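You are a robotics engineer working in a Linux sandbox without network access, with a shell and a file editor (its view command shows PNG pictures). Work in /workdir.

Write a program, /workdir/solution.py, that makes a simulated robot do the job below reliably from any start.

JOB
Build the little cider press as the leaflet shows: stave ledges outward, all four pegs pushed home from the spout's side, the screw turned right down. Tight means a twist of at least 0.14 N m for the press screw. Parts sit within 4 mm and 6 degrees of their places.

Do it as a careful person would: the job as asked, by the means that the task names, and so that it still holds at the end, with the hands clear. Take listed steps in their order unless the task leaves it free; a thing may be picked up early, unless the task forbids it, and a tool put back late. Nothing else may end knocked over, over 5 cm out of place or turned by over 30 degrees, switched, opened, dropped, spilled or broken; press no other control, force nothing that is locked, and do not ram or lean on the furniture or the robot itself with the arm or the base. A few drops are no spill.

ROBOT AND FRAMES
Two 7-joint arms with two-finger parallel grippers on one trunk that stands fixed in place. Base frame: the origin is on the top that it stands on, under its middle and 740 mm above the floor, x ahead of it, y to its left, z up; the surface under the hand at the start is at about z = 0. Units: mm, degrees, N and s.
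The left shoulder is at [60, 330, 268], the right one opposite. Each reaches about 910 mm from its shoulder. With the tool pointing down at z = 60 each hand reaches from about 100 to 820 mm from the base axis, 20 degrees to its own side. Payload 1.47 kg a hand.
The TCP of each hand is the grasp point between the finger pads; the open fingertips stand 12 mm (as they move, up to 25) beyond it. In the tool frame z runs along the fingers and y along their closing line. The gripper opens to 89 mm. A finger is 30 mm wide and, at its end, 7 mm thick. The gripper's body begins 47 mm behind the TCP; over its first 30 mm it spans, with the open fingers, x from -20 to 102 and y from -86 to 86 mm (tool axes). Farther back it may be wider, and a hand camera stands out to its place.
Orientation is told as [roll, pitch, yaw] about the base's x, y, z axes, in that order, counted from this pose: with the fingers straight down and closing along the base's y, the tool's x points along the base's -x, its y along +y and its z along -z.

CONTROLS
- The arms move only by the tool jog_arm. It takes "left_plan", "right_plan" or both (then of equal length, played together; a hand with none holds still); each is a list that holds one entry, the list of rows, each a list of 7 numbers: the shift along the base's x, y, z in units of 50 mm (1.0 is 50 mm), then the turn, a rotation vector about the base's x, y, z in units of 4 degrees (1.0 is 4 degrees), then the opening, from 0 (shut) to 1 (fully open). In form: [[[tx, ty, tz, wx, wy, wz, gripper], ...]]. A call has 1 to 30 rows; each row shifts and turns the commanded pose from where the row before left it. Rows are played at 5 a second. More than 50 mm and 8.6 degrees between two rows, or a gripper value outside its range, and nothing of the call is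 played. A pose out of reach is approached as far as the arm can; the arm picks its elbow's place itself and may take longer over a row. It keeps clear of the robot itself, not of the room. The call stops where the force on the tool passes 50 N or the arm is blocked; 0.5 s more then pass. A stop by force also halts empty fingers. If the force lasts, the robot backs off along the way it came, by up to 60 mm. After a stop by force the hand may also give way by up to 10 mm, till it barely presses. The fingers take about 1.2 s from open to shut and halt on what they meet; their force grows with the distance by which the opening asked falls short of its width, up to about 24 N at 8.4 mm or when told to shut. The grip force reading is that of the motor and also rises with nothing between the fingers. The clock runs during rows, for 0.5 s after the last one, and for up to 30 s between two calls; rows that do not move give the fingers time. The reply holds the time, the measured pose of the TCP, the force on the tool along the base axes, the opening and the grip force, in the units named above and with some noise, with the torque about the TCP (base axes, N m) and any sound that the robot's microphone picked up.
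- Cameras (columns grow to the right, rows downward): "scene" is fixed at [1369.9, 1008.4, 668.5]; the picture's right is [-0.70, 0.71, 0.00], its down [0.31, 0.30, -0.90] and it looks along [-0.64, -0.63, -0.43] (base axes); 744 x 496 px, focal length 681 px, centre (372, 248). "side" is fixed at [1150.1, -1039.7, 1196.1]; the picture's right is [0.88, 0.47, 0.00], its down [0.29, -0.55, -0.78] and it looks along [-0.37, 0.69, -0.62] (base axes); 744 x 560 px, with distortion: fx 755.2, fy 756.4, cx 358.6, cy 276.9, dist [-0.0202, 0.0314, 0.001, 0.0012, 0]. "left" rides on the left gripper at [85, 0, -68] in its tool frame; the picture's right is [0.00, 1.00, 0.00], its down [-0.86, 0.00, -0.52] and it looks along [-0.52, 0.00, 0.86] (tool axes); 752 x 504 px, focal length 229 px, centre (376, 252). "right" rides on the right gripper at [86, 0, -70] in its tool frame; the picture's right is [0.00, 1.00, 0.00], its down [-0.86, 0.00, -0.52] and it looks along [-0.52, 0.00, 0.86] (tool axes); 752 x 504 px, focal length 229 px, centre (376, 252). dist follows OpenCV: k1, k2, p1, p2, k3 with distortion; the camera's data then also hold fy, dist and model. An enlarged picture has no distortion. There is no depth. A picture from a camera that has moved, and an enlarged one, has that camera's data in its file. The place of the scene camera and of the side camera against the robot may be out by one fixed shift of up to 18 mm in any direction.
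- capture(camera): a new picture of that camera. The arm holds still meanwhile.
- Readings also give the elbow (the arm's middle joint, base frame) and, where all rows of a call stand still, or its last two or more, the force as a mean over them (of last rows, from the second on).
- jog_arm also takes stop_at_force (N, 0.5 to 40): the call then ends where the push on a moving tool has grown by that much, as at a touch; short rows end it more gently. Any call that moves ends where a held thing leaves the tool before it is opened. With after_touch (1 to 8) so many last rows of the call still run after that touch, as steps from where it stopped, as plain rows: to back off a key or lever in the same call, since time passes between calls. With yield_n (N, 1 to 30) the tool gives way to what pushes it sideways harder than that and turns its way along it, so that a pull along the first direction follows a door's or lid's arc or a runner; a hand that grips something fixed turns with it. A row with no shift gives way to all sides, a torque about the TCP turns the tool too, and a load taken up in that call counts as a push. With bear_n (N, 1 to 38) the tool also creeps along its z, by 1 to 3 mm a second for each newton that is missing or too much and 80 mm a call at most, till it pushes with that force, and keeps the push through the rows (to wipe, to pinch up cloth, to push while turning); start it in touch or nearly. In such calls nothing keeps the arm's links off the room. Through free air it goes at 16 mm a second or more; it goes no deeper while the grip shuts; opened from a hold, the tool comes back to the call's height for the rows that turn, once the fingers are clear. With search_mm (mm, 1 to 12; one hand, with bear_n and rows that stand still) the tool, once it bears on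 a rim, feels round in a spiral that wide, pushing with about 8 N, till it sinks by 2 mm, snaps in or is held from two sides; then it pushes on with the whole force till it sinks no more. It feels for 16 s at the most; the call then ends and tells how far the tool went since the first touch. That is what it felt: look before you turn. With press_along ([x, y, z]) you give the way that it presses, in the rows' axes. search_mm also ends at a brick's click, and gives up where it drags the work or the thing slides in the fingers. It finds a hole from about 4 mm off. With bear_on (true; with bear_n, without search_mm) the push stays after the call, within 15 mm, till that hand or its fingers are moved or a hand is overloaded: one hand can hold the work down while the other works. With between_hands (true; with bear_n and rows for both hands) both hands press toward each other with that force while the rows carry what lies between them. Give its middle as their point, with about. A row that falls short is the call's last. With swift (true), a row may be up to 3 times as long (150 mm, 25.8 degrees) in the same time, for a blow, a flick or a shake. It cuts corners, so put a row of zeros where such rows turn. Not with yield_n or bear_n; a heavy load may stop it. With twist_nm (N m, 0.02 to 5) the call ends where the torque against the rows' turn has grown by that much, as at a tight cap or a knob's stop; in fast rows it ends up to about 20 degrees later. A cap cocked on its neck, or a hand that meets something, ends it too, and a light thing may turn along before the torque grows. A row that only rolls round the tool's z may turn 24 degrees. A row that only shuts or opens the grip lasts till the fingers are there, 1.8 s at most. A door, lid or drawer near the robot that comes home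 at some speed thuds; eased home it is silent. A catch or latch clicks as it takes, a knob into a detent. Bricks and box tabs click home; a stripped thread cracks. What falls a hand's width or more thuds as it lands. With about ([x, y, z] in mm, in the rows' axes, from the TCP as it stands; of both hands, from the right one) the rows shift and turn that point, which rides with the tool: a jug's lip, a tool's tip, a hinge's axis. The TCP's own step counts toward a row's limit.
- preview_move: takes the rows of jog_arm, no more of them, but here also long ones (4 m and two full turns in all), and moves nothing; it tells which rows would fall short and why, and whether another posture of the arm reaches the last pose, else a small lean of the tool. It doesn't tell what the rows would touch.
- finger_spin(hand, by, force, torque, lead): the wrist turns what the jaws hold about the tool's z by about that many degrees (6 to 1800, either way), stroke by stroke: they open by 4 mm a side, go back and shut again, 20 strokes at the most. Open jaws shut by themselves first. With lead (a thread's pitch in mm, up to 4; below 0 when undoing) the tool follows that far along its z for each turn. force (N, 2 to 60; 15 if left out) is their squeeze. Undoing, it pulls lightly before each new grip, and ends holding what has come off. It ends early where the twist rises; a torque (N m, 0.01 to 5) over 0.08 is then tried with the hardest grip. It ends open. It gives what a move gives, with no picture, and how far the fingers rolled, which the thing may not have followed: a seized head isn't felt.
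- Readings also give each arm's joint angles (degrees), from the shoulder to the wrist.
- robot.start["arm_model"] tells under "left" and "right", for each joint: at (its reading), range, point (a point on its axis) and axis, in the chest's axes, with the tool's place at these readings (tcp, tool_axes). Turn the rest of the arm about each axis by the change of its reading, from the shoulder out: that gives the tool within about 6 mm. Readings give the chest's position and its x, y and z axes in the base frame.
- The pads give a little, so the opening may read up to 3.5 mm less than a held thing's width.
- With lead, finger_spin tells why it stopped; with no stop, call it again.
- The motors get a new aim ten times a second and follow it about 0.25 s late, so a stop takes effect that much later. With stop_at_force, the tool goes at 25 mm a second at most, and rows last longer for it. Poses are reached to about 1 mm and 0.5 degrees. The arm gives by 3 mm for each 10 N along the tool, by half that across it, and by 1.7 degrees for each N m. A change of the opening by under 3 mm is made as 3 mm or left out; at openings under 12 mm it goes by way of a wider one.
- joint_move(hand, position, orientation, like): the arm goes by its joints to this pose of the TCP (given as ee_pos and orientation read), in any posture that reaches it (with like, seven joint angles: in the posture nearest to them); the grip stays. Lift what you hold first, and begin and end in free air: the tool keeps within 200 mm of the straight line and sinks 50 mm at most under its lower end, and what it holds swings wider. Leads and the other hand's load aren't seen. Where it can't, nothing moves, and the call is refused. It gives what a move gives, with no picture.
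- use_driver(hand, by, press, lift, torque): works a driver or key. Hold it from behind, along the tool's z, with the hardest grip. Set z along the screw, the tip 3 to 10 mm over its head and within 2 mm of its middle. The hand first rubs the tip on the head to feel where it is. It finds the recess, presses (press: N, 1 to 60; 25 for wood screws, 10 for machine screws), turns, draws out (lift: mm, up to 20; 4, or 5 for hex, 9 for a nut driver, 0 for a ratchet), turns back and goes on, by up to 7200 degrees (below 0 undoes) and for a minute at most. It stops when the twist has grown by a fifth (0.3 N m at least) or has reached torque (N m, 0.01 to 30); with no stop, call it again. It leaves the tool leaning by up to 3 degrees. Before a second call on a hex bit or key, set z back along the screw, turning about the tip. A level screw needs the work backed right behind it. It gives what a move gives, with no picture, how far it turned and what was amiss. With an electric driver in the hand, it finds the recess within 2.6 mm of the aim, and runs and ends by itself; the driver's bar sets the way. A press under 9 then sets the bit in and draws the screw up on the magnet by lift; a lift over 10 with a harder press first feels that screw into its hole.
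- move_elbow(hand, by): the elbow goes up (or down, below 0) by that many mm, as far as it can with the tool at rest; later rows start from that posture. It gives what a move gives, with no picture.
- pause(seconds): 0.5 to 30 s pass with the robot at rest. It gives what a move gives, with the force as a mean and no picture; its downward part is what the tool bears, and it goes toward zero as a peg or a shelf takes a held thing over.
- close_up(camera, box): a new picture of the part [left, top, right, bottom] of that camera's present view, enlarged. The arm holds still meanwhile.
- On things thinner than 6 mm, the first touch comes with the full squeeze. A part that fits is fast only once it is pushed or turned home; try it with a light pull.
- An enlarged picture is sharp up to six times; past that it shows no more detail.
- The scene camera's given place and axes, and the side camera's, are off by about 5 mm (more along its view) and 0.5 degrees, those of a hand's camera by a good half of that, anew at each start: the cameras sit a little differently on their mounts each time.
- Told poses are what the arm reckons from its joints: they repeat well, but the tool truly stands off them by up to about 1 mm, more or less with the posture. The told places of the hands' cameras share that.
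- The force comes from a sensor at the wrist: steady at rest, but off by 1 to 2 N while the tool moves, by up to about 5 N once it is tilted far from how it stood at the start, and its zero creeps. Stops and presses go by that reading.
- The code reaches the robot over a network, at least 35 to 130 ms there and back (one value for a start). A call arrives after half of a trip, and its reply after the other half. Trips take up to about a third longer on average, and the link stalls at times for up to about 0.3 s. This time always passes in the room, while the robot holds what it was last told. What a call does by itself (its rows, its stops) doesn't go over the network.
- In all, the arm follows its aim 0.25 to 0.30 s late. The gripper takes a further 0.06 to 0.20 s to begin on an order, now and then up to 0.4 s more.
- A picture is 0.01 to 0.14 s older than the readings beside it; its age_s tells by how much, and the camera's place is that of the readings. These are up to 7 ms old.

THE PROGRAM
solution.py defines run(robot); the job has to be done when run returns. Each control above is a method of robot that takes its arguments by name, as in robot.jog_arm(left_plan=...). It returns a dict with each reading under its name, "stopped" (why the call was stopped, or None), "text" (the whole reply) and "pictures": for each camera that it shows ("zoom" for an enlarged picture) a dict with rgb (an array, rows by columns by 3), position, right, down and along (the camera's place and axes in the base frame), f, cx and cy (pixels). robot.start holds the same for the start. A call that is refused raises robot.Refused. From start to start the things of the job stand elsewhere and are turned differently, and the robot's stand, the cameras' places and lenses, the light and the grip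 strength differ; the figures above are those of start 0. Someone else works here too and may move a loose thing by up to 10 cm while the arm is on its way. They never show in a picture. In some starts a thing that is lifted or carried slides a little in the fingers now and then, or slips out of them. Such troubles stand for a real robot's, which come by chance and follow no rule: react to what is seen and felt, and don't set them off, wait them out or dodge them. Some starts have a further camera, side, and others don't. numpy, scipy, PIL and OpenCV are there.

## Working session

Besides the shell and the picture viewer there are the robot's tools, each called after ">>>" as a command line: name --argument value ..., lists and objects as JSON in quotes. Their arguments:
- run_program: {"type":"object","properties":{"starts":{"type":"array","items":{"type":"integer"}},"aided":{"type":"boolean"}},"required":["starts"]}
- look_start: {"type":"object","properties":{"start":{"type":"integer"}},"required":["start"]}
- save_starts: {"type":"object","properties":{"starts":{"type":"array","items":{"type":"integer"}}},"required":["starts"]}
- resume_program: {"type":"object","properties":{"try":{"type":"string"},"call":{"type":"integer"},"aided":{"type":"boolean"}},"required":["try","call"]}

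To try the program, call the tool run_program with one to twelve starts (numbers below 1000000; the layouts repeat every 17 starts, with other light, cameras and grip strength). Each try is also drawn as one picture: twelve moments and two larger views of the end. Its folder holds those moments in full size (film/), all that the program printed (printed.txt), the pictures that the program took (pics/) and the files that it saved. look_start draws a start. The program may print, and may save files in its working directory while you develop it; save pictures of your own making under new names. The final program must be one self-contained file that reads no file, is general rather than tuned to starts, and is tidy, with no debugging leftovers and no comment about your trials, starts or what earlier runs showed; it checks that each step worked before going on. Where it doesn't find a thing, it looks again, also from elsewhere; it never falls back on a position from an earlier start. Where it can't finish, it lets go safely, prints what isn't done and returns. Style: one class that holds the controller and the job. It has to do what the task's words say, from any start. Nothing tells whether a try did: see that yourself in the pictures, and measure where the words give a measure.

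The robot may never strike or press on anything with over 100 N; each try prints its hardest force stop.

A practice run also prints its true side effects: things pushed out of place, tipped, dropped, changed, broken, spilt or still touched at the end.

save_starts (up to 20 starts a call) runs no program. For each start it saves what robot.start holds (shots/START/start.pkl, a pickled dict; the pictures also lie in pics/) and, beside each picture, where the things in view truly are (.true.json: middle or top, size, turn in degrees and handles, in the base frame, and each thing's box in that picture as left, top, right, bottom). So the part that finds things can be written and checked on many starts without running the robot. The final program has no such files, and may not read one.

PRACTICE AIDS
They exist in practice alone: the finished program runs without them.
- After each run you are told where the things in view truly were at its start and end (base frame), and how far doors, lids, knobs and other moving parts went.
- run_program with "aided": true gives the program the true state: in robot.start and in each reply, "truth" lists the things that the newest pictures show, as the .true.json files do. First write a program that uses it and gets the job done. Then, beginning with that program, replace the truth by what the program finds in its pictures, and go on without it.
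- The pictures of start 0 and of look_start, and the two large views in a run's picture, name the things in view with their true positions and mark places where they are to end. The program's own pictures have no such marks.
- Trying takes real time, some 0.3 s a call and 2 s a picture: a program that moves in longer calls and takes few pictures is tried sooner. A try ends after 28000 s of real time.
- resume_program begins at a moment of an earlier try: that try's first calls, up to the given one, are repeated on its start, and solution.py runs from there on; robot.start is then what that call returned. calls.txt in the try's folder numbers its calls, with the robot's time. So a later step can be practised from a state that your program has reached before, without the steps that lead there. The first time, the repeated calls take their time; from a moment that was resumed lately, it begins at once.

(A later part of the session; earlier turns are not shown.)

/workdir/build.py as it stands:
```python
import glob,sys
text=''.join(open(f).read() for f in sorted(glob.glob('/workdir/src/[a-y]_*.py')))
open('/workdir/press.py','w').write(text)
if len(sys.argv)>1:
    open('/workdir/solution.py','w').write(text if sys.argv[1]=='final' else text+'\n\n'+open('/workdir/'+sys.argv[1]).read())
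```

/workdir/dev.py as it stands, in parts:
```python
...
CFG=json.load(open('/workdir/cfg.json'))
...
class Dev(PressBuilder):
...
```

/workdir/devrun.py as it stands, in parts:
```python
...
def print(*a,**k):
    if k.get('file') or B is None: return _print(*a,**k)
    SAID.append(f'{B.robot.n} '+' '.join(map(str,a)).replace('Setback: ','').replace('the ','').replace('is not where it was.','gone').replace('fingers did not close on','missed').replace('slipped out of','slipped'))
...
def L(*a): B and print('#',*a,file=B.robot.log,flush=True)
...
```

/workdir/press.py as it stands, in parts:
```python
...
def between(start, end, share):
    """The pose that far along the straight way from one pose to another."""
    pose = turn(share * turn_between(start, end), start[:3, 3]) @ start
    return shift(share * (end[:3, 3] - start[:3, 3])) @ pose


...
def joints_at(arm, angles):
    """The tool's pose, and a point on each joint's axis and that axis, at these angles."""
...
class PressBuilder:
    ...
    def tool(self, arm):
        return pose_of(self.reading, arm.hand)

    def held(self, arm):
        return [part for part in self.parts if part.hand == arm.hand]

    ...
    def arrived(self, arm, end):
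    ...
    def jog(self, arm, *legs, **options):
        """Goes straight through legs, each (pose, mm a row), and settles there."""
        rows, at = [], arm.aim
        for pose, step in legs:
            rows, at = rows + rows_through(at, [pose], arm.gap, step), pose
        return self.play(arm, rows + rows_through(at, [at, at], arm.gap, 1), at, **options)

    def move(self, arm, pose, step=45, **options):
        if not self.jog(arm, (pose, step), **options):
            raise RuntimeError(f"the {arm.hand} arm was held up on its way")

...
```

```bash
cd /workdir && cat > devx.py <<'EOF'
# forced early drops for practising recovery
_sw=Dev.swing; _lf=Dev.lift
def _drop(s,arm,name):
    print('DROP',name,s.tool(arm)[:3,3].round())
    g=s.reading[arm.hand+'_finger_gap']; o=min(1,(g+12)/89); k=arm.hand+'_plan'
    s.robot.jog_arm(**{k:[[[0]*6+[o]]*6+[[0,0,.4,0,0,0,o]]*2]}); s.reading=s.robot.jog_arm(**{k:[[[0]*7]*8]}); s.far=None; s.arrived(arm,arm.aim)
def lift(s,arm,part):
    if not hasattr(s,'plan'):
        seed=int(os.getcwd().rsplit('start',1)[1].split('_')[0].strip('/')); r=np.random.default_rng(seed); s.drng=r
        s.plan={('stave',int(r.integers(0,10))),('peg',int(r.integers(0,4)))}|{(str(n),int(r.integers(0,2)) if n=='upright' else 0) for n in r.choice(['hoop','plate','upright','beam','screw'],CFG.get('big',1),replace=False)}
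        L('drop plan',s.plan)
    key=(part.name,sum(p.name==part.name and p.seat is not None for p in s.parts)); s.far=None
    if key in s.plan: s.plan.discard(key); s.far=s.drng.uniform(50,280)-45
    return _lf(s,arm,part)
def swing(s,arm,poses,**k):
    H=s.held(arm)
    if H and getattr(s,'far',None) is not None:
        routes=[]
        for route in s.routes(arm,poses):
            routes.append(route)
            if route[0]>18: break
        room,up,over,angles=max(routes,key=lambda r:r[0],default=(0,None,None,None))
        if room>=4:
            rise=np.linalg.norm(up[:3,3]-arm.aim[:3,3])
            if s.far<rise: s.move(arm,between(arm.aim,up,s.far/rise))
            else:
                if rise>1: s.move(arm,up)
                P=[joints_at(arm,a)[0] for a in angles]; d=np.cumsum([np.linalg.norm(a[:3,3]-b[:3,3]) for a,b in zip(P,P[1:])]); n=max(1,int((d<s.far-rise).sum()))
                s.jog(arm,*((p,30) for p in P[1:n+1]))
            _drop(s,arm,H[0].name)
    return _sw(s,arm,poses,**k)
Dev.swing=swing; Dev.lift=lift
EOF
echo '{"calls":1700,"setbacks":13}' > cfg.json; ./p build.py dev.py
```

```text
(no output)
```

>>> run_program --starts '[187,189,191,192,194,196,197,199,202,203]'

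```text
start 187: the program ran to its end; ended at 1677 s after 996 calls; force stops 0; side effects: fp peg2 on the floor; picture: runs/041_start187/film.png
truly, at the start (base frame, mm): press bed middle [485.0, 190.0, 36.0], turned 101.0 degrees; basket stave middle [603.0, -235.0, 58.0], turned -2.0 degrees; basket stave middle [606.0, -185.0, 58.0], turned -2.0 degrees; basket stave middle [608.0, -135.0, 58.0], turned -2.0 degrees; basket stave middle [610.0, -85.0, 58.0], turned -2.0 degrees; basket stave middle [612.0, -35.0, 58.0], turned -2.0 degrees; basket stave middle [532.0, -232.0, 58.0], turned -2.0 degrees; basket stave middle [534.0, -182.0, 58.0], turned -2.0 degrees; basket stave middle [536.0, -132.0, 58.0], turned -2.0 degrees; basket stave middle [538.0, -82.0, 58.0], turned -2.0 degrees; basket stave middle [540.0, -32.0, 58.0], turned -2.0 degrees; iron hoop middle [426.0, -182.0, 18.0], turned 88.0 degrees; pressing plate middle [447.0, 497.0, 62.0], turned -97.0 degrees; oak upright middle [292.0, 432.0, 101.0], turned 50.0 degrees; oak upright middle [327.0, 529.0, 101.0], turned 159.0 degrees; dark peg middle [666.0, 362.0, 6.0], turned -127.0 degrees
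truly, at the end (base frame, mm): press bed middle [485.0, 190.0, 36.0], turned 101.0 degrees; basket stave middle [423.0, 194.0, 102.0], turned 173.0 degrees; basket stave middle [452.0, 141.0, 102.0], turned -115.0 degrees; basket stave middle [484.0, 137.0, 102.0], turned -79.0 degrees; basket stave middle [437.0, 224.0, 102.0], turned 137.0 degrees; basket stave middle [525.0, 182.0, 102.0], turned -7.0 degrees; basket stave middle [429.0, 163.0, 102.0], turned -151.0 degrees; basket stave middle [512.0, 153.0, 102.0], turned -43.0 degrees; basket stave middle [519.0, 213.0, 102.0], turned 29.0 degrees; basket stave middle [496.0, 235.0, 102.0], turned 65.0 degrees; basket stave middle [465.0, 239.0, 102.0], turned 100.0 degrees; iron hoop middle [474.0, 189.0, 142.0], turned 100.0 degrees; pressing plate middle [475.0, 189.0, 120.0], turned -29.0 degrees; oak upright middle [496.0, 73.0, 123.0], turned -79.0 degrees; oak upright middle [452.0, 305.0, 123.0], turned -79.0 degrees; dark peg middle [503.0, 74.0, 210.0], turned 101.0 degrees
256 DROP stave [610. -86. 268.]; 258 stave slipped right hand.; 466 DROP upright [328. 530. 302.]; 468 upright slipped left hand.; 577 DROP peg [577. 339. 118.]; 579 peg slipped left hand.; 591 peg cannot be gripped.; 702 peg cannot be gripped.; 788 peg gone; 819 peg gone; 858 peg gone; 892 a peg was not found.; 956 peg gone; 994 peg gone; 996 Not done: upper pegs, screw.
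placed 18 real 2844

start 189: the program ran to its end; ended at 1704 s after 785 calls; force stops 0; side effects: none; picture: runs/041_start189/film.png
truly, at the start (base frame, mm): press bed middle [507.0, 182.0, 36.0], turned 85.0 degrees; basket stave middle [602.0, -241.0, 58.0], turned -4.0 degrees; basket stave middle [606.0, -191.0, 58.0], turned -4.0 degrees; basket stave middle [609.0, -141.0, 58.0], turned -4.0 degrees; basket stave middle [612.0, -91.0, 58.0], turned -4.0 degrees; basket stave middle [616.0, -41.0, 58.0], turned -4.0 degrees; basket stave middle [531.0, -236.0, 58.0], turned -4.0 degrees; basket stave middle [534.0, -186.0, 58.0], turned -4.0 degrees; basket stave middle [537.0, -136.0, 58.0], turned -4.0 degrees; basket stave middle [540.0, -86.0, 58.0], turned -4.0 degrees; basket stave middle [544.0, -36.0, 58.0], turned -4.0 degrees; iron hoop middle [426.0, -184.0, 18.0], turned 86.0 degrees; pressing plate middle [473.0, 468.0, 62.0], turned 1.0 degrees; oak upright middle [312.0, 432.0, 101.0], turned 179.0 degrees; oak upright middle [311.0, 520.0, 101.0], turned -130.0 degrees; dark peg middle [599.0, 419.0, 22.0], turned 92.0 degrees
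truly, at the end (base frame, mm): press bed middle [507.0, 182.0, 36.0], turned 85.0 degrees; basket stave middle [448.0, 204.0, 102.0], turned 157.0 degrees; basket stave middle [461.0, 144.0, 102.0], turned -131.0 degrees; basket stave middle [530.0, 222.0, 102.0], turned 49.0 degrees; basket stave middle [523.0, 138.0, 102.0], turned -59.0 degrees; basket stave middle [543.0, 163.0, 102.0], turned -23.0 degrees; basket stave middle [445.0, 171.0, 102.0], turned -167.0 degrees; basket stave middle [491.0, 132.0, 102.0], turned -95.0 degrees; basket stave middle [533.0, -136.0, 58.0], turned -4.0 degrees; basket stave middle [536.0, -86.0, 58.0], turned -4.0 degrees; basket stave middle [546.0, 194.0, 102.0], turned 13.0 degrees; iron hoop middle [426.0, -184.0, 18.0], turned 86.0 degrees; pressing plate middle [473.0, 468.0, 62.0], turned 1.0 degrees; oak upright middle [312.0, 432.0, 101.0], turned 179.0 degrees; oak upright middle [311.0, 520.0, 101.0], turned -130.0 degrees; dark peg middle [599.0, 419.0, 22.0], turned 92.0 degrees
198 DROP stave [ 609. -141.  258.]; 200 stave slipped right hand.; 314 stave gone; 392 stave gone; 470 stave gone; 512 stave gone; 626 a stave was not found.; 755 a stave was not found.; 782 stave gone; 785 Not done: staves, hoop, pressing plate, uprights, lower pegs, crossbeam, upper pegs, screw.
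placed 8 real 3414

start 191: the program ran to its end; ended at 1702 s after 948 calls; force stops 0; side effects: none; picture: runs/041_start191/film.png
truly, at the start (base frame, mm): press bed middle [463.0, 197.0, 36.0], turned 85.0 degrees; basket stave middle [615.0, -243.0, 58.0], turned -4.0 degrees; basket stave middle [619.0, -193.0, 58.0], turned -4.0 degrees; basket stave middle [623.0, -143.0, 58.0], turned -4.0 degrees; basket stave middle [627.0, -93.0, 58.0], turned -4.0 degrees; basket stave middle [631.0, -43.0, 58.0], turned -4.0 degrees; basket stave middle [543.0, -237.0, 58.0], turned -4.0 degrees; basket stave middle [547.0, -187.0, 58.0], turned -4.0 degrees; basket stave middle [551.0, -138.0, 58.0], turned -4.0 degrees; basket stave middle [555.0, -88.0, 58.0], turned -4.0 degrees; basket stave middle [559.0, -38.0, 58.0], turned -4.0 degrees; iron hoop middle [426.0, -205.0, 18.0], turned 67.0 degrees; pressing plate middle [469.0, 455.0, 62.0], turned 81.0 degrees; oak upright middle [313.0, 339.0, 101.0], turned 95.0 degrees; oak upright middle [454.0, 524.0, 44.0], turned -53.0 degrees; dark peg middle [678.0, 414.0, 6.0], turned 168.0 degrees
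truly, at the end (base frame, mm): press bed middle [462.0, 197.0, 36.0], turned 85.0 degrees; basket stave middle [403.0, 219.0, 102.0], turned 158.0 degrees; basket stave middle [417.0, 160.0, 102.0], turned -131.0 degrees; basket stave middle [401.0, 187.0, 102.0], turned -167.0 degrees; basket stave middle [499.0, 179.0, 102.0], turned -23.0 degrees; basket stave middle [485.0, 237.0, 102.0], turned 49.0 degrees; basket stave middle [478.0, 154.0, 102.0], turned -59.0 degrees; basket stave middle [447.0, 147.0, 102.0], turned -95.0 degrees; basket stave middle [502.0, 211.0, 102.0], turned 13.0 degrees; basket stave middle [455.0, 250.0, 102.0], turned 85.0 degrees; basket stave middle [424.0, 242.0, 102.0], turned 121.0 degrees; iron hoop middle [452.0, 198.0, 142.0], turned -95.0 degrees; pressing plate middle [452.0, 198.0, 120.0], turned -150.0 degrees; oak upright middle [441.0, 80.0, 123.0], turned 85.0 degrees; oak upright middle [461.0, 316.0, 123.0], turned 85.0 degrees; dark peg middle [469.0, 315.0, 210.0], turned -95.0 degrees
159 DROP stave [ 619. -194.  176.]; 161 stave slipped right hand.; 401 DROP hoop [ 355. -174.  179.]; 403 hoop slipped left hand.; 468 missed upright.; 494 plate gone; 682 missed peg.; 726 DROP peg [668. 280.  68.]; 728 peg slipped left hand.; 948 The press is built.
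placed 20 real 3084

start 192: the program ran to its end; ended at 1492 s after 849 calls; force stops 0; side effects: none; picture: runs/041_start192/film.png
truly, at the start (base frame, mm): press bed middle [465.0, 195.0, 36.0], turned 85.0 degrees; basket stave middle [603.0, -246.0, 58.0], turned -6.0 degrees; basket stave middle [609.0, -196.0, 58.0], turned -6.0 degrees; basket stave middle [614.0, -147.0, 58.0], turned -6.0 degrees; basket stave middle [620.0, -97.0, 58.0], turned -6.0 degrees; basket stave middle [626.0, -47.0, 58.0], turned -6.0 degrees; basket stave middle [531.0, -238.0, 58.0], turned -6.0 degrees; basket stave middle [537.0, -188.0, 58.0], turned -6.0 degrees; basket stave middle [543.0, -138.0, 58.0], turned -6.0 degrees; basket stave middle [548.0, -89.0, 58.0], turned -6.0 degrees; basket stave middle [554.0, -39.0, 58.0], turned -6.0 degrees; iron hoop middle [429.0, -181.0, 18.0], turned 84.0 degrees; pressing plate middle [480.0, 474.0, 62.0], turned -17.0 degrees; oak upright middle [297.0, 519.0, 101.0], turned -86.0 degrees; oak upright middle [329.0, 414.0, 101.0], turned -48.0 degrees; dark peg middle [680.0, 399.0, 6.0], turned -111.0 degrees
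truly, at the end (base frame, mm): press bed middle [465.0, 195.0, 36.0], turned 85.0 degrees; basket stave middle [406.0, 216.0, 102.0], turned 156.0 degrees; basket stave middle [420.0, 157.0, 102.0], turned -131.0 degrees; basket stave middle [403.0, 185.0, 102.0], turned -167.0 degrees; basket stave middle [501.0, 175.0, 102.0], turned -23.0 degrees; basket stave middle [488.0, 235.0, 102.0], turned 48.0 degrees; basket stave middle [480.0, 151.0, 102.0], turned -59.0 degrees; basket stave middle [448.0, 145.0, 102.0], turned -95.0 degrees; basket stave middle [504.0, 208.0, 102.0], turned 12.0 degrees; basket stave middle [458.0, 247.0, 102.0], turned 85.0 degrees; basket stave middle [427.0, 240.0, 102.0], turned 121.0 degrees; iron hoop middle [453.0, 196.0, 142.0], turned -96.0 degrees; pressing plate middle [455.0, 195.0, 120.0], turned -32.0 degrees; oak upright middle [442.0, 78.0, 123.0], turned -96.0 degrees; oak upright middle [465.0, 313.0, 123.0], turned -96.0 degrees; dark peg middle [473.0, 312.0, 210.0], turned -101.0 degrees
330 DROP stave [548. -90. 153.]; 332 stave slipped left hand.; 403 DROP hoop [ 504. -188.  109.]; 405 hoop slipped left hand.; 635 DROP peg [668. 342. 270.]; 637 peg slipped left hand.; 849 The press is built.
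placed 20 real 2434

start 194: the program ran to its end; ended at 1987 s after 1073 calls; force stops 0; side effects: none; picture: runs/041_start194/film.png
truly, at the start (base frame, mm): press bed middle [445.0, 173.0, 36.0], turned 90.0 degrees; basket stave middle [609.0, -244.0, 58.0], turned -5.0 degrees; basket stave middle [613.0, -194.0, 58.0], turned -5.0 degrees; basket stave middle [617.0, -144.0, 58.0], turned -5.0 degrees; basket stave middle [621.0, -95.0, 58.0], turned -5.0 degrees; basket stave middle [625.0, -45.0, 58.0], turned -5.0 degrees; basket stave middle [537.0, -238.0, 58.0], turned -5.0 degrees; basket stave middle [541.0, -188.0, 58.0], turned -5.0 degrees; basket stave middle [545.0, -138.0, 58.0], turned -5.0 degrees; basket stave middle [549.0, -89.0, 58.0], turned -5.0 degrees; basket stave middle [553.0, -39.0, 58.0], turned -5.0 degrees; iron hoop middle [433.0, -184.0, 18.0], turned 85.0 degrees; pressing plate middle [474.0, 499.0, 62.0], turned -18.0 degrees; oak upright middle [324.0, 421.0, 101.0], turned -128.0 degrees; oak upright middle [291.0, 531.0, 101.0], turned -54.0 degrees; dark peg middle [679.0, 389.0, 10.0], turned -87.0 degrees
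truly, at the end (base frame, mm): press bed middle [445.0, 173.0, 36.0], turned 90.0 degrees; basket stave middle [384.0, 189.0, 102.0], turned 162.0 degrees; basket stave middle [403.0, 132.0, 102.0], turned -126.0 degrees; basket stave middle [384.0, 157.0, 102.0], turned -162.0 degrees; basket stave middle [482.0, 158.0, 102.0], turned -18.0 degrees; basket stave middle [403.0, 216.0, 102.0], turned 126.0 degrees; basket stave middle [464.0, 132.0, 102.0], turned -54.0 degrees; basket stave middle [434.0, 122.0, 102.0], turned -90.0 degrees; basket stave middle [482.0, 190.0, 102.0], turned 18.0 degrees; basket stave middle [433.0, 225.0, 102.0], turned 90.0 degrees; basket stave middle [463.0, 215.0, 102.0], turned 54.0 degrees; iron hoop middle [434.0, 174.0, 142.0], turned -90.0 degrees; pressing plate middle [434.0, 172.0, 120.0], turned -46.0 degrees; oak upright middle [433.0, 291.0, 123.0], turned -90.0 degrees; oak upright middle [433.0, 55.0, 123.0], turned 90.0 degrees; dark peg middle [442.0, 55.0, 210.0], turned 91.0 degrees
344 DROP stave [553. -40. 213.]; 346 stave slipped left hand.; 412 stave slipped left hand.; 458 hoop slipped left hand.; 515 plate gone; 539 DROP plate [452. 430. 270.]; 541 plate slipped left hand.; 798 DROP peg [584. 418. 184.]; 800 peg slipped left hand.; 824 peg is caught.; 861 peg slipped left hand.; 873 peg cannot be gripped.; 1072 The press is built.
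placed 20 real 3195

start 196: the program ran to its end; ended at 2077 s after 1114 calls; force stops 0; side effects: fp peg3 on the floor; picture: runs/041_start196/film.png
truly, at the start (base frame, mm): press bed middle [498.0, 198.0, 36.0], turned 90.0 degrees; basket stave middle [618.0, -243.0, 58.0], turned 5.0 degrees; basket stave middle [614.0, -193.0, 58.0], turned 5.0 degrees; basket stave middle [609.0, -143.0, 58.0], turned 5.0 degrees; basket stave middle [605.0, -93.0, 58.0], turned 5.0 degrees; basket stave middle [601.0, -44.0, 58.0], turned 5.0 degrees; basket stave middle [546.0, -249.0, 58.0], turned 5.0 degrees; basket stave middle [542.0, -199.0, 58.0], turned 5.0 degrees; basket stave middle [538.0, -150.0, 58.0], turned 5.0 degrees; basket stave middle [533.0, -100.0, 58.0], turned 5.0 degrees; basket stave middle [529.0, -50.0, 58.0], turned 5.0 degrees; iron hoop middle [435.0, -214.0, 18.0], turned 95.0 degrees; pressing plate middle [498.0, 463.0, 62.0], turned 90.0 degrees; oak upright middle [342.0, 384.0, 21.0], turned -153.0 degrees; oak upright middle [303.0, 525.0, 101.0], turned 101.0 degrees; dark peg middle [629.0, 380.0, 15.0], turned -143.0 degrees
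truly, at the end (base frame, mm): press bed middle [498.0, 198.0, 36.0], turned 90.0 degrees; basket stave middle [438.0, 182.0, 102.0], turned -162.0 degrees; basket stave middle [487.0, 146.0, 102.0], turned -90.0 degrees; basket stave middle [438.0, 214.0, 102.0], turned 162.0 degrees; basket stave middle [517.0, 156.0, 102.0], turned -54.0 degrees; basket stave middle [536.0, 213.0, 102.0], turned 18.0 degrees; basket stave middle [517.0, 240.0, 102.0], turned 54.0 degrees; basket stave middle [457.0, 156.0, 102.0], turned -127.0 degrees; basket stave middle [536.0, 182.0, 102.0], turned -18.0 degrees; basket stave middle [487.0, 250.0, 102.0], turned 90.0 degrees; basket stave middle [457.0, 240.0, 102.0], turned 126.0 degrees; iron hoop middle [487.0, 198.0, 142.0], turned 90.0 degrees; pressing plate middle [486.0, 197.0, 120.0], turned 122.0 degrees; oak upright middle [487.0, 316.0, 123.0], turned -90.0 degrees; oak upright middle [486.0, 80.0, 123.0], turned -90.0 degrees; dark peg middle [494.0, 80.0, 210.0], turned -90.0 degrees
OP stave [ 558. -213.  275.]; 177 stave slipped right hand.; 500 DROP plate [512. 362. 270.]; 502 plate slipped left hand.; 608 peg slipped left hand.; 643 peg cannot be gripped.; 748 peg cannot be gripped.; 819 peg is caught.; 859 peg gone; 895 peg cannot be gripped.; 950 peg gone; 981 peg gone; 1013 peg gone; 1040 peg gone; 1058 peg gone; 1088 peg gone; 1111 peg cannot be gripped.; 1113 Not done: upper pegs, screw.
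placed 18 real 3536

start 197: the program ran to its end; ended at 1507 s after 878 calls; force stops 0; side effects: fp peg2 on the floor; picture: runs/041_start197/film.png
truly, at the start (base frame, mm): press bed middle [487.0, 182.0, 36.0], turned 90.0 degrees; basket stave middle [602.0, -242.0, 58.0], turned -6.0 degrees; basket stave middle [607.0, -192.0, 58.0], turned -6.0 degrees; basket stave middle [612.0, -143.0, 58.0], turned -6.0 degrees; basket stave middle [618.0, -93.0, 58.0], turned -6.0 degrees; basket stave middle [623.0, -43.0, 58.0], turned -6.0 degrees; basket stave middle [530.0, -235.0, 58.0], turned -6.0 degrees; basket stave middle [536.0, -185.0, 58.0], turned -6.0 degrees; basket stave middle [541.0, -135.0, 58.0], turned -6.0 degrees; basket stave middle [546.0, -85.0, 58.0], turned -6.0 degrees; basket stave middle [551.0, -36.0, 58.0], turned -6.0 degrees; iron hoop middle [428.0, -179.0, 18.0], turned 84.0 degrees; pressing plate middle [485.0, 455.0, 62.0], turned 90.0 degrees; oak upright middle [320.0, 440.0, 101.0], turned -152.0 degrees; oak upright middle [314.0, 570.0, 101.0], turned 144.0 degrees; dark peg middle [661.0, 379.0, 13.0], turned -119.0 degrees
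truly, at the end (base frame, mm): press bed middle [487.0, 182.0, 36.0], turned 90.0 degrees; basket stave middle [426.0, 198.0, 102.0], turned 162.0 degrees; basket stave middle [445.0, 140.0, 102.0], turned -126.0 degrees; basket stave middle [426.0, 166.0, 102.0], turned -162.0 degrees; basket stave middle [475.0, 130.0, 102.0], turned -90.0 degrees; basket stave middle [525.0, 198.0, 102.0], turned 18.0 degrees; basket stave middle [506.0, 140.0, 102.0], turned -54.0 degrees; basket stave middle [445.0, 224.0, 102.0], turned 126.0 degrees; basket stave middle [525.0, 166.0, 102.0], turned -18.0 degrees; basket stave middle [506.0, 224.0, 102.0], turned 54.0 degrees; basket stave middle [476.0, 233.0, 102.0], turned 90.0 degrees; iron hoop middle [475.0, 182.0, 142.0], turned -90.0 degrees; pressing plate middle [475.0, 181.0, 120.0], turned 55.0 degrees; oak upright middle [475.0, 300.0, 123.0], turned -90.0 degrees; oak upright middle [476.0, 64.0, 123.0], turned -90.0 degrees; dark peg middle [483.0, 64.0, 210.0], turned 90.0 degrees
365 DROP stave [550.  25. 280.]; 367 stave slipped left hand.; 556 missed peg.; 671 DROP peg [649. 543. 120.]; 673 peg slipped left hand.; 714 peg gone; 728 peg cannot be gripped.; 777 peg gone; 793 peg gone; 806 peg cannot be gripped.; 846 peg gone; 876 peg gone; 878 Not done: upper pegs, screw.
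placed 18 real 3190

start 199: the program ran to its end; ended at 1629 s after 941 calls; force stops 0; side effects: none; picture: runs/041_start199/film.png
truly, at the start (base frame, mm): press bed middle [470.0, 194.0, 36.0], turned 90.0 degrees; basket stave middle [602.0, -247.0, 58.0], turned -3.0 degrees; basket stave middle [605.0, -197.0, 58.0], turned -3.0 degrees; basket stave middle [608.0, -147.0, 58.0], turned -3.0 degrees; basket stave middle [611.0, -97.0, 58.0], turned -3.0 degrees; basket stave middle [614.0, -48.0, 58.0], turned -3.0 degrees; basket stave middle [530.0, -243.0, 58.0], turned -3.0 degrees; basket stave middle [533.0, -193.0, 58.0], turned -3.0 degrees; basket stave middle [536.0, -143.0, 58.0], turned -3.0 degrees; basket stave middle [539.0, -93.0, 58.0], turned -3.0 degrees; basket stave middle [542.0, -43.0, 58.0], turned -3.0 degrees; iron hoop middle [425.0, -192.0, 18.0], turned 87.0 degrees; pressing plate middle [491.0, 485.0, 62.0], turned 88.0 degrees; oak upright middle [489.0, 539.0, 37.0], turned 120.0 degrees; oak upright middle [330.0, 462.0, 101.0], turned 39.0 degrees; dark peg middle [678.0, 447.0, 11.0], turned -88.0 degrees
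truly, at the end (base frame, mm): press bed middle [470.0, 194.0, 36.0], turned 90.0 degrees; basket stave middle [409.0, 209.0, 102.0], turned 162.0 degrees; basket stave middle [428.0, 152.0, 102.0], turned -126.0 degrees; basket stave middle [409.0, 177.0, 102.0], turned -162.0 degrees; basket stave middle [428.0, 235.0, 102.0], turned 126.0 degrees; basket stave middle [508.0, 178.0, 102.0], turned -17.0 degrees; basket stave middle [490.0, 152.0, 102.0], turned -53.0 degrees; basket stave middle [459.0, 142.0, 102.0], turned -90.0 degrees; basket stave middle [508.0, 210.0, 102.0], turned 18.0 degrees; basket stave middle [489.0, 236.0, 102.0], turned 54.0 degrees; basket stave middle [459.0, 246.0, 102.0], turned 90.0 degrees; iron hoop middle [459.0, 194.0, 142.0], turned 90.0 degrees; pressing plate middle [459.0, 194.0, 120.0], turned -26.0 degrees; oak upright middle [458.0, 312.0, 123.0], turned 90.0 degrees; oak upright middle [459.0, 76.0, 123.0], turned 90.0 degrees; dark peg middle [466.0, 312.0, 210.0], turned -90.0 degrees
232 DROP stave [ 534. -193.  168.]; 234 stave slipped right hand.; 404 hoop slipped left hand.; 432 missed hoop.; 674 DROP peg [654. 424. 105.]; 676 peg slipped left hand.; 697 missed peg.; 794 DROP screw [423. -61. 297.]; 796 screw slipped left hand.; 941 The press is built.
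placed 20 real 2576

start 202: the program ran to its end; ended at 1789 s after 815 calls; force stops 0; side effects: none; picture: runs/041_start202/film.png
truly, at the start (base frame, mm): press bed middle [486.0, 190.0, 36.0], turned 90.0 degrees; basket stave middle [601.0, -213.0, 58.0], turned 2.0 degrees; basket stave middle [599.0, -163.0, 58.0], turned 2.0 degrees; basket stave middle [598.0, -113.0, 58.0], turned 2.0 degrees; basket stave middle [597.0, -63.0, 58.0], turned 2.0 degrees; basket stave middle [595.0, -13.0, 58.0], turned 2.0 degrees; basket stave middle [529.0, -215.0, 58.0], turned 2.0 degrees; basket stave middle [527.0, -165.0, 58.0], turned 2.0 degrees; basket stave middle [526.0, -115.0, 58.0], turned 2.0 degrees; basket stave middle [525.0, -65.0, 58.0], turned 2.0 degrees; basket stave middle [523.0, -15.0, 58.0], turned 2.0 degrees; iron hoop middle [420.0, -173.0, 18.0], turned 92.0 degrees; pressing plate middle [474.0, 439.0, 62.0], turned -163.0 degrees; oak upright middle [260.0, 600.0, 16.0], turned 58.0 degrees; oak upright middle [328.0, 367.0, 21.0], turned -124.0 degrees; dark peg middle [634.0, 396.0, 17.0], turned -81.0 degrees
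truly, at the end (base frame, mm): press bed middle [486.0, 190.0, 36.0], turned 90.0 degrees; basket stave middle [425.0, 206.0, 102.0], turned 162.0 degrees; basket stave middle [638.0, -40.0, 27.0], turned -98.0 degrees; basket stave middle [505.0, 148.0, 102.0], turned -54.0 degrees; basket stave middle [601.0, -63.0, 58.0], turned 2.0 degrees; basket stave middle [425.0, 174.0, 102.0], turned -162.0 degrees; basket stave middle [444.0, 148.0, 102.0], turned -126.0 degrees; basket stave middle [474.0, 138.0, 102.0], turned -90.0 degrees; basket stave middle [523.0, 206.0, 102.0], turned 18.0 degrees; basket stave middle [474.0, 242.0, 102.0], turned 90.0 degrees; basket stave middle [523.0, 174.0, 102.0], turned -18.0 degrees; iron hoop middle [420.0, -173.0, 18.0], turned 92.0 degrees; pressing plate middle [474.0, 439.0, 62.0], turned -163.0 degrees; oak upright middle [260.0, 600.0, 16.0], turned 58.0 degrees; oak upright middle [328.0, 367.0, 21.0], turned -124.0 degrees; dark peg middle [634.0, 396.0, 17.0], turned -81.0 degrees
151 DROP stave [580. -79. 243.]; 153 stave slipped right hand.; 258 stave cannot be gripped.; 300 stave gone; 399 stave cannot be gripped.; 415 stave gone; 555 a stave was not found.; 684 a stave was not found.; 813 a stave was not found.; 815 Not done: staves, hoop, pressing plate, uprights, lower pegs, crossbeam, upper pegs, screw.
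placed 8 real 3478

start 203: the program ran to its end; ended at 1518 s after 846 calls; force stops 0; side effects: none; picture: runs/041_start203/film.png
truly, at the start (base frame, mm): press bed middle [493.0, 216.0, 36.0], turned 2.0 degrees; basket stave middle [615.0, -231.0, 58.0], turned 1.0 degrees; basket stave middle [614.0, -181.0, 58.0], turned 1.0 degrees; basket stave middle [614.0, -131.0, 58.0], turned 1.0 degrees; basket stave middle [613.0, -81.0, 58.0], turned 1.0 degrees; basket stave middle [613.0, -31.0, 58.0], turned 1.0 degrees; basket stave middle [543.0, -232.0, 58.0], turned 1.0 degrees; basket stave middle [542.0, -182.0, 58.0], turned 1.0 degrees; basket stave middle [542.0, -132.0, 58.0], turned 1.0 degrees; basket stave middle [541.0, -82.0, 58.0], turned 1.0 degrees; basket stave middle [541.0, -32.0, 58.0], turned 1.0 degrees; iron hoop middle [435.0, -188.0, 18.0], turned 91.0 degrees; pressing plate middle [447.0, 461.0, 62.0], turned 108.0 degrees; oak upright middle [429.0, 350.0, 101.0], turned 82.0 degrees; oak upright middle [321.0, 382.0, 101.0], turned -62.0 degrees; dark peg middle [648.0, 355.0, 6.0], turned -105.0 degrees
truly, at the end (base frame, mm): press bed middle [493.0, 216.0, 36.0], turned 2.0 degrees; basket stave middle [452.0, 195.0, 102.0], turned -141.0 degrees; basket stave middle [479.0, 177.0, 102.0], turned -105.0 degrees; basket stave middle [545.0, 230.0, 102.0], turned 3.0 degrees; basket stave middle [511.0, 179.0, 102.0], turned -70.0 degrees; basket stave middle [533.0, 259.0, 102.0], turned 39.0 degrees; basket stave middle [441.0, 225.0, 102.0], turned -177.0 degrees; basket stave middle [474.0, 276.0, 102.0], turned 111.0 degrees; basket stave middle [536.0, 198.0, 102.0], turned -33.0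 degrees; basket stave middle [507.0, 278.0, 102.0], turned 74.0 degrees; basket stave middle [449.0, 256.0, 102.0], turned 146.0 degrees; iron hoop middle [493.0, 227.0, 142.0], turned -178.0 degrees; pressing plate middle [492.0, 227.0, 120.0], turned -40.0 degrees; oak upright middle [611.0, 232.0, 123.0], turned -178.0 degrees; oak upright middle [375.0, 222.0, 123.0], turned -178.0 degrees; dark peg middle [376.0, 214.0, 210.0], turned -177.0 degrees
200 DROP stave [ 615. -142.  172.]; 202 stave slipped right hand.; 638 DROP peg [682. 350. 131.]; 640 peg slipped left hand.; 697 DROP screw [421. -58. 243.]; 699 screw slipped left hand.; 846 The press is built.
placed 20 real 2666
```

```bash
cd /workdir; grep -l leant runs/041_*/log.txt; for a in "196 608" "194 861" "194 412" "194 458" "199 404"; do set -- $a; echo $1; grep -E "^($(($2-2))|$(($2-1))|$2) " runs/041_start$1/log.txt | sed -E 's/ F .* g / g /' | cut -c1-100; done; grep -h -A14 "EXC the peg slipped" runs/041_start{191,192,194,199,203}/log.txt | grep survey_again | cut -c1-150; for s in 189 202; do ./lh 041_start$s 150 520 200 | grep "survey_again\|EXC" | cut -c1-200 | head -9; done
```

```text
196
606 jog_a l 1162.7 [645.6, 543.5, 85.1] [0.1, -1.4, -174.1] g 8.4 
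607 jog_a l 1164.2 [645.7, 543.5, 120.7] [0.1, -1.4, -174.1] g 8.4 
608 joint l 1166.0 [542.4, 728.9, 120.0] [0.1, 14.8, 180.0] g 0.0 ['stopped (left hand): the held th
194
861 jog_a l 1550.8 [542.4, 331.0, 233.3] [0.0, 0.0, -179.8] g 0.0 ['heard: thud', 'stopped in row 8 
194
410 jog_a l 716.9 [640.7, 68.2, 136.0] [0.0, 0.0, -0.3] g 10.8 
411 jog_a l 719.5 [640.3, 68.8, 270.2] [0.0, -0.1, -0.3] g 10.8 
412 joint l 722.0 [553.7, 153.0, 292.3] [-0.4, -1.1, 81.5] g 0.0 ['heard: thud', 'stopped (left hand
194
456 jog_a l 793.5 [356.9, -179.3, 37.9] [0.8, -0.1, 175.7] g 8.1 
457 jog_a l 795.4 [356.8, -179.3, 45.8] [1.0, -0.5, 175.7] g 8.1 
458 jog_a l 797.1 [357.2, -179.2, 74.8] [1.0, -0.2, 175.7] g 0.0 ['stopped in row 7 (left hand): the
199
402 jog_a l 632.9 [502.5, -196.0, 45.1] [-0.1, -0.1, 176.4] g 8.0 
403 jog_a l 635.5 [502.6, -196.7, 82.4] [-0.1, -0.1, 176.4] g 8.0 
404 jog_a l 637.9 [491.7, -184.2, 210.7] [0.2, -0.1, 176.4] g 0.0 ['stopped in row 4 (left hand): th
# 740 survey_again [668. 280. 109.] new [('peg', ([681.4, 279.7, 6.2], [-56.1, 87.4, 123.2]), np.float64(0.76))] missing {} 13
# 649 survey_again [667. 341. 310.] new [('peg', ([652.3, 149.0, 7.3], [-43.8, 87.0, -129.7]), np.float64(0.62))] missing {} 20
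# 812 survey_again [584. 418. 224.] new [('peg', ([561.1, 417.1, 16.2], [-122.0, 89.5, 57.8]), np.float64(0.62))] missing {} 13
# 873 survey_again [542. 331. 233.] new [('peg', ([490.7, 340.0, 2.8], [-166.5, 88.0, -174.6]), np.float64(0.71))] missing {} 19
# 688 survey_again [653. 424. 145.] new [('peg', ([676.5, 442.2, 6.9], [131.7, 83.4, 158.9]), np.float64(0.76))] missing {} 25
# 652 survey_again [683. 351. 171.] new [('peg', ([669.0, 352.5, 5.6], [-73.3, 88.2, 111.7]), np.float64(0.74))] missing {} 15
200 # EXC the stave slipped out of the right hand
211 # 212 survey_again [ 610. -140.  297.] new [('stave', ([601.4, -141.4, 29.0], [-48.3, -48.2, 15.3]), np.float64(0.66))] missing {} 91
313 # EXC the stave is not where it was
327 # 328 survey_again [ 536. -137.   42.] new [] missing {'stave': 1} 99
338 # 339 survey_again [ 520. -130.    0.] new [] missing {'stave': 2} 135
349 # 350 survey_again [542. -86.  62.] new [] missing {'stave': 2} 170
360 # 361 survey_again [ 700. -120.    0.] new [('stave', ([534.2, -135.6, -1.0], [-4.0, 0.3, 0.2]), np.float64(0.61)), ('stave', ([539.0, -85.5, -1.8], [-4.0, -0.8, 0.3]), np.float64(0.53))] missing 
391 # EXC the stave is not where it was
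403 # 404 survey_again [537. -86.  48.] new [] missing {'stave': 2} 78
153 # EXC the stave slipped out of the right hand
164 # 165 survey_again [580. -79. 284.] new [('stave', ([592.0, -28.0, 44.5], [-104.1, 14.5, -111.6]), np.float64(0.47))] missing {} 82
256 # EXC the stave cannot be gripped
268 # 269 survey_again [636. -35.  27.] new [('stave', ([592.7, -30.7, 41.6], [-100.1, 2.8, -107.6]), np.float64(0.61))] missing {} 58
299 # EXC the stave is not where it was
310 # 311 survey_again [594. -63.  58.] new [] missing {'stave': 1} 136
323 # 324 survey_again [ 520. -130.    0.] new [('stave', ([602.7, -60.8, 19.1], [1.4, 0.1, 1.0]), np.float64(0.48))] missing {} 130
397 # EXC the stave cannot be gripped
409 # 410 survey_again [639. -39.  27.] new [('stave', ([592.9, -32.9, 43.1], [-98.2, -4.3, -107.7]), np.float64(0.63))] missing {} 37
```

```bash
cd /workdir && ls && cat cfg.json && wc -l src/*.py && ls runs | tail -15
```

```text
__pycache__
ba.py
build.py
cfg.json
dev.py
dev0.py
dev1.py
devrun.py
devx.py
ed.py
lg
lh
lx
m2.py
m3.py
m4.py
m5.py
m6.py
m7.py
m_bed.py
map.py
ost.py
p
pics
press.py
runs
shots
show.py
show2.py
solution.py
src
start0
tmp
tools.py
vis0.py
{"calls":1700,"setbacks":13}
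   286 src/a_geometry.py
   251 src/b_vision.py
   267 src/c_finding.py
   290 src/d_arm.py
   939 src/e_job.py
  2033 total
040_start180
040_start181
040_start182
040_start183
040_start185
041_start187
041_start189
041_start191
041_start192
041_start194
041_start196
041_start197
041_start199
041_start202
041_start203
```

```bash
cd /workdir; cat devx.py; cat lh lg
```

```text
# forced early drops for practising recovery
_sw=Dev.swing; _lf=Dev.lift
def _drop(s,arm,name):
    print('DROP',name,s.tool(arm)[:3,3].round())
    g=s.reading[arm.hand+'_finger_gap']; o=min(1,(g+12)/89); k=arm.hand+'_plan'
    s.robot.jog_arm(**{k:[[[0]*6+[o]]*6+[[0,0,.4,0,0,0,o]]*2]}); s.reading=s.robot.jog_arm(**{k:[[[0]*7]*8]}); s.far=None; s.arrived(arm,arm.aim)
def lift(s,arm,part):
    if not hasattr(s,'plan'):
        seed=int(os.getcwd().rsplit('start',1)[1].split('_')[0].strip('/')); r=np.random.default_rng(seed); s.drng=r
        s.plan={('stave',int(r.integers(0,10))),('peg',int(r.integers(0,4)))}|{(str(n),int(r.integers(0,2)) if n=='upright' else 0) for n in r.choice(['hoop','plate','upright','beam','screw'],CFG.get('big',1),replace=False)}
        L('drop plan',s.plan)
    key=(part.name,sum(p.name==part.name and p.seat is not None for p in s.parts)); s.far=None
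    if key in s.plan: s.plan.discard(key); s.far=s.drng.uniform(50,280)-45
    return _lf(s,arm,part)
def swing(s,arm,poses,**k):
    H=s.held(arm)
    if H and getattr(s,'far',None) is not None:
        routes=[]
        for route in s.routes(arm,poses):
            routes.append(route)
            if route[0]>18: break
        room,up,over,angles=max(routes,key=lambda r:r[0],default=(0,None,None,None))
        if room>=4:
            rise=np.linalg.norm(up[:3,3]-arm.aim[:3,3])
            if s.far<rise: s.move(arm,between(arm.aim,up,s.far/rise))
            else:
                if rise>1: s.move(arm,up)
                P=[joints_at(arm,a)[0] for a in angles]; d=np.cumsum([np.linalg.norm(a[:3,3]-b[:3,3]) for a,b in zip(P,P[1:])]); n=max(1,int((d<s.far-rise).sum()))
                s.jog(arm,*((p,30) for p in P[1:n+1]))
            _drop(s,arm,H[0].name)
    return _sw(s,arm,poses,**k)
Dev.swing=swing; Dev.lift=lift
#!/bin/bash
# ./lh RUN FROMCALL TOCALL [width]: only the '#' lines
awk -v a=$2 -v b=$3 '/^[0-9]/{n=$1} /^#/{if(n>=a&&n<=b&&$0!~/#state|fit guide|fit held|^#  stave|fit sits|fingers/)print n,$0}' /workdir/runs/$1/log.txt | cut -c1-${4:-170}
#!/bin/bash
# lg RUN FROM TO : compact call log
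awk -v a=$2 -v b=$3 '/^[0-9]/{n=$1} n>=a&&n<=b' runs/$1*/log.txt | sed -e 's/np.float64//g' -e 's/jog_a //' -e 's/, /,/g' -e 's/the force on the tool changed by as much as was asked.*/F/' -e 's/stopped in row/row/' -e 's/ (right hand)//;s/ (left hand)//' -e 's/  */ /g' | cut -c1-${4:-170}
```

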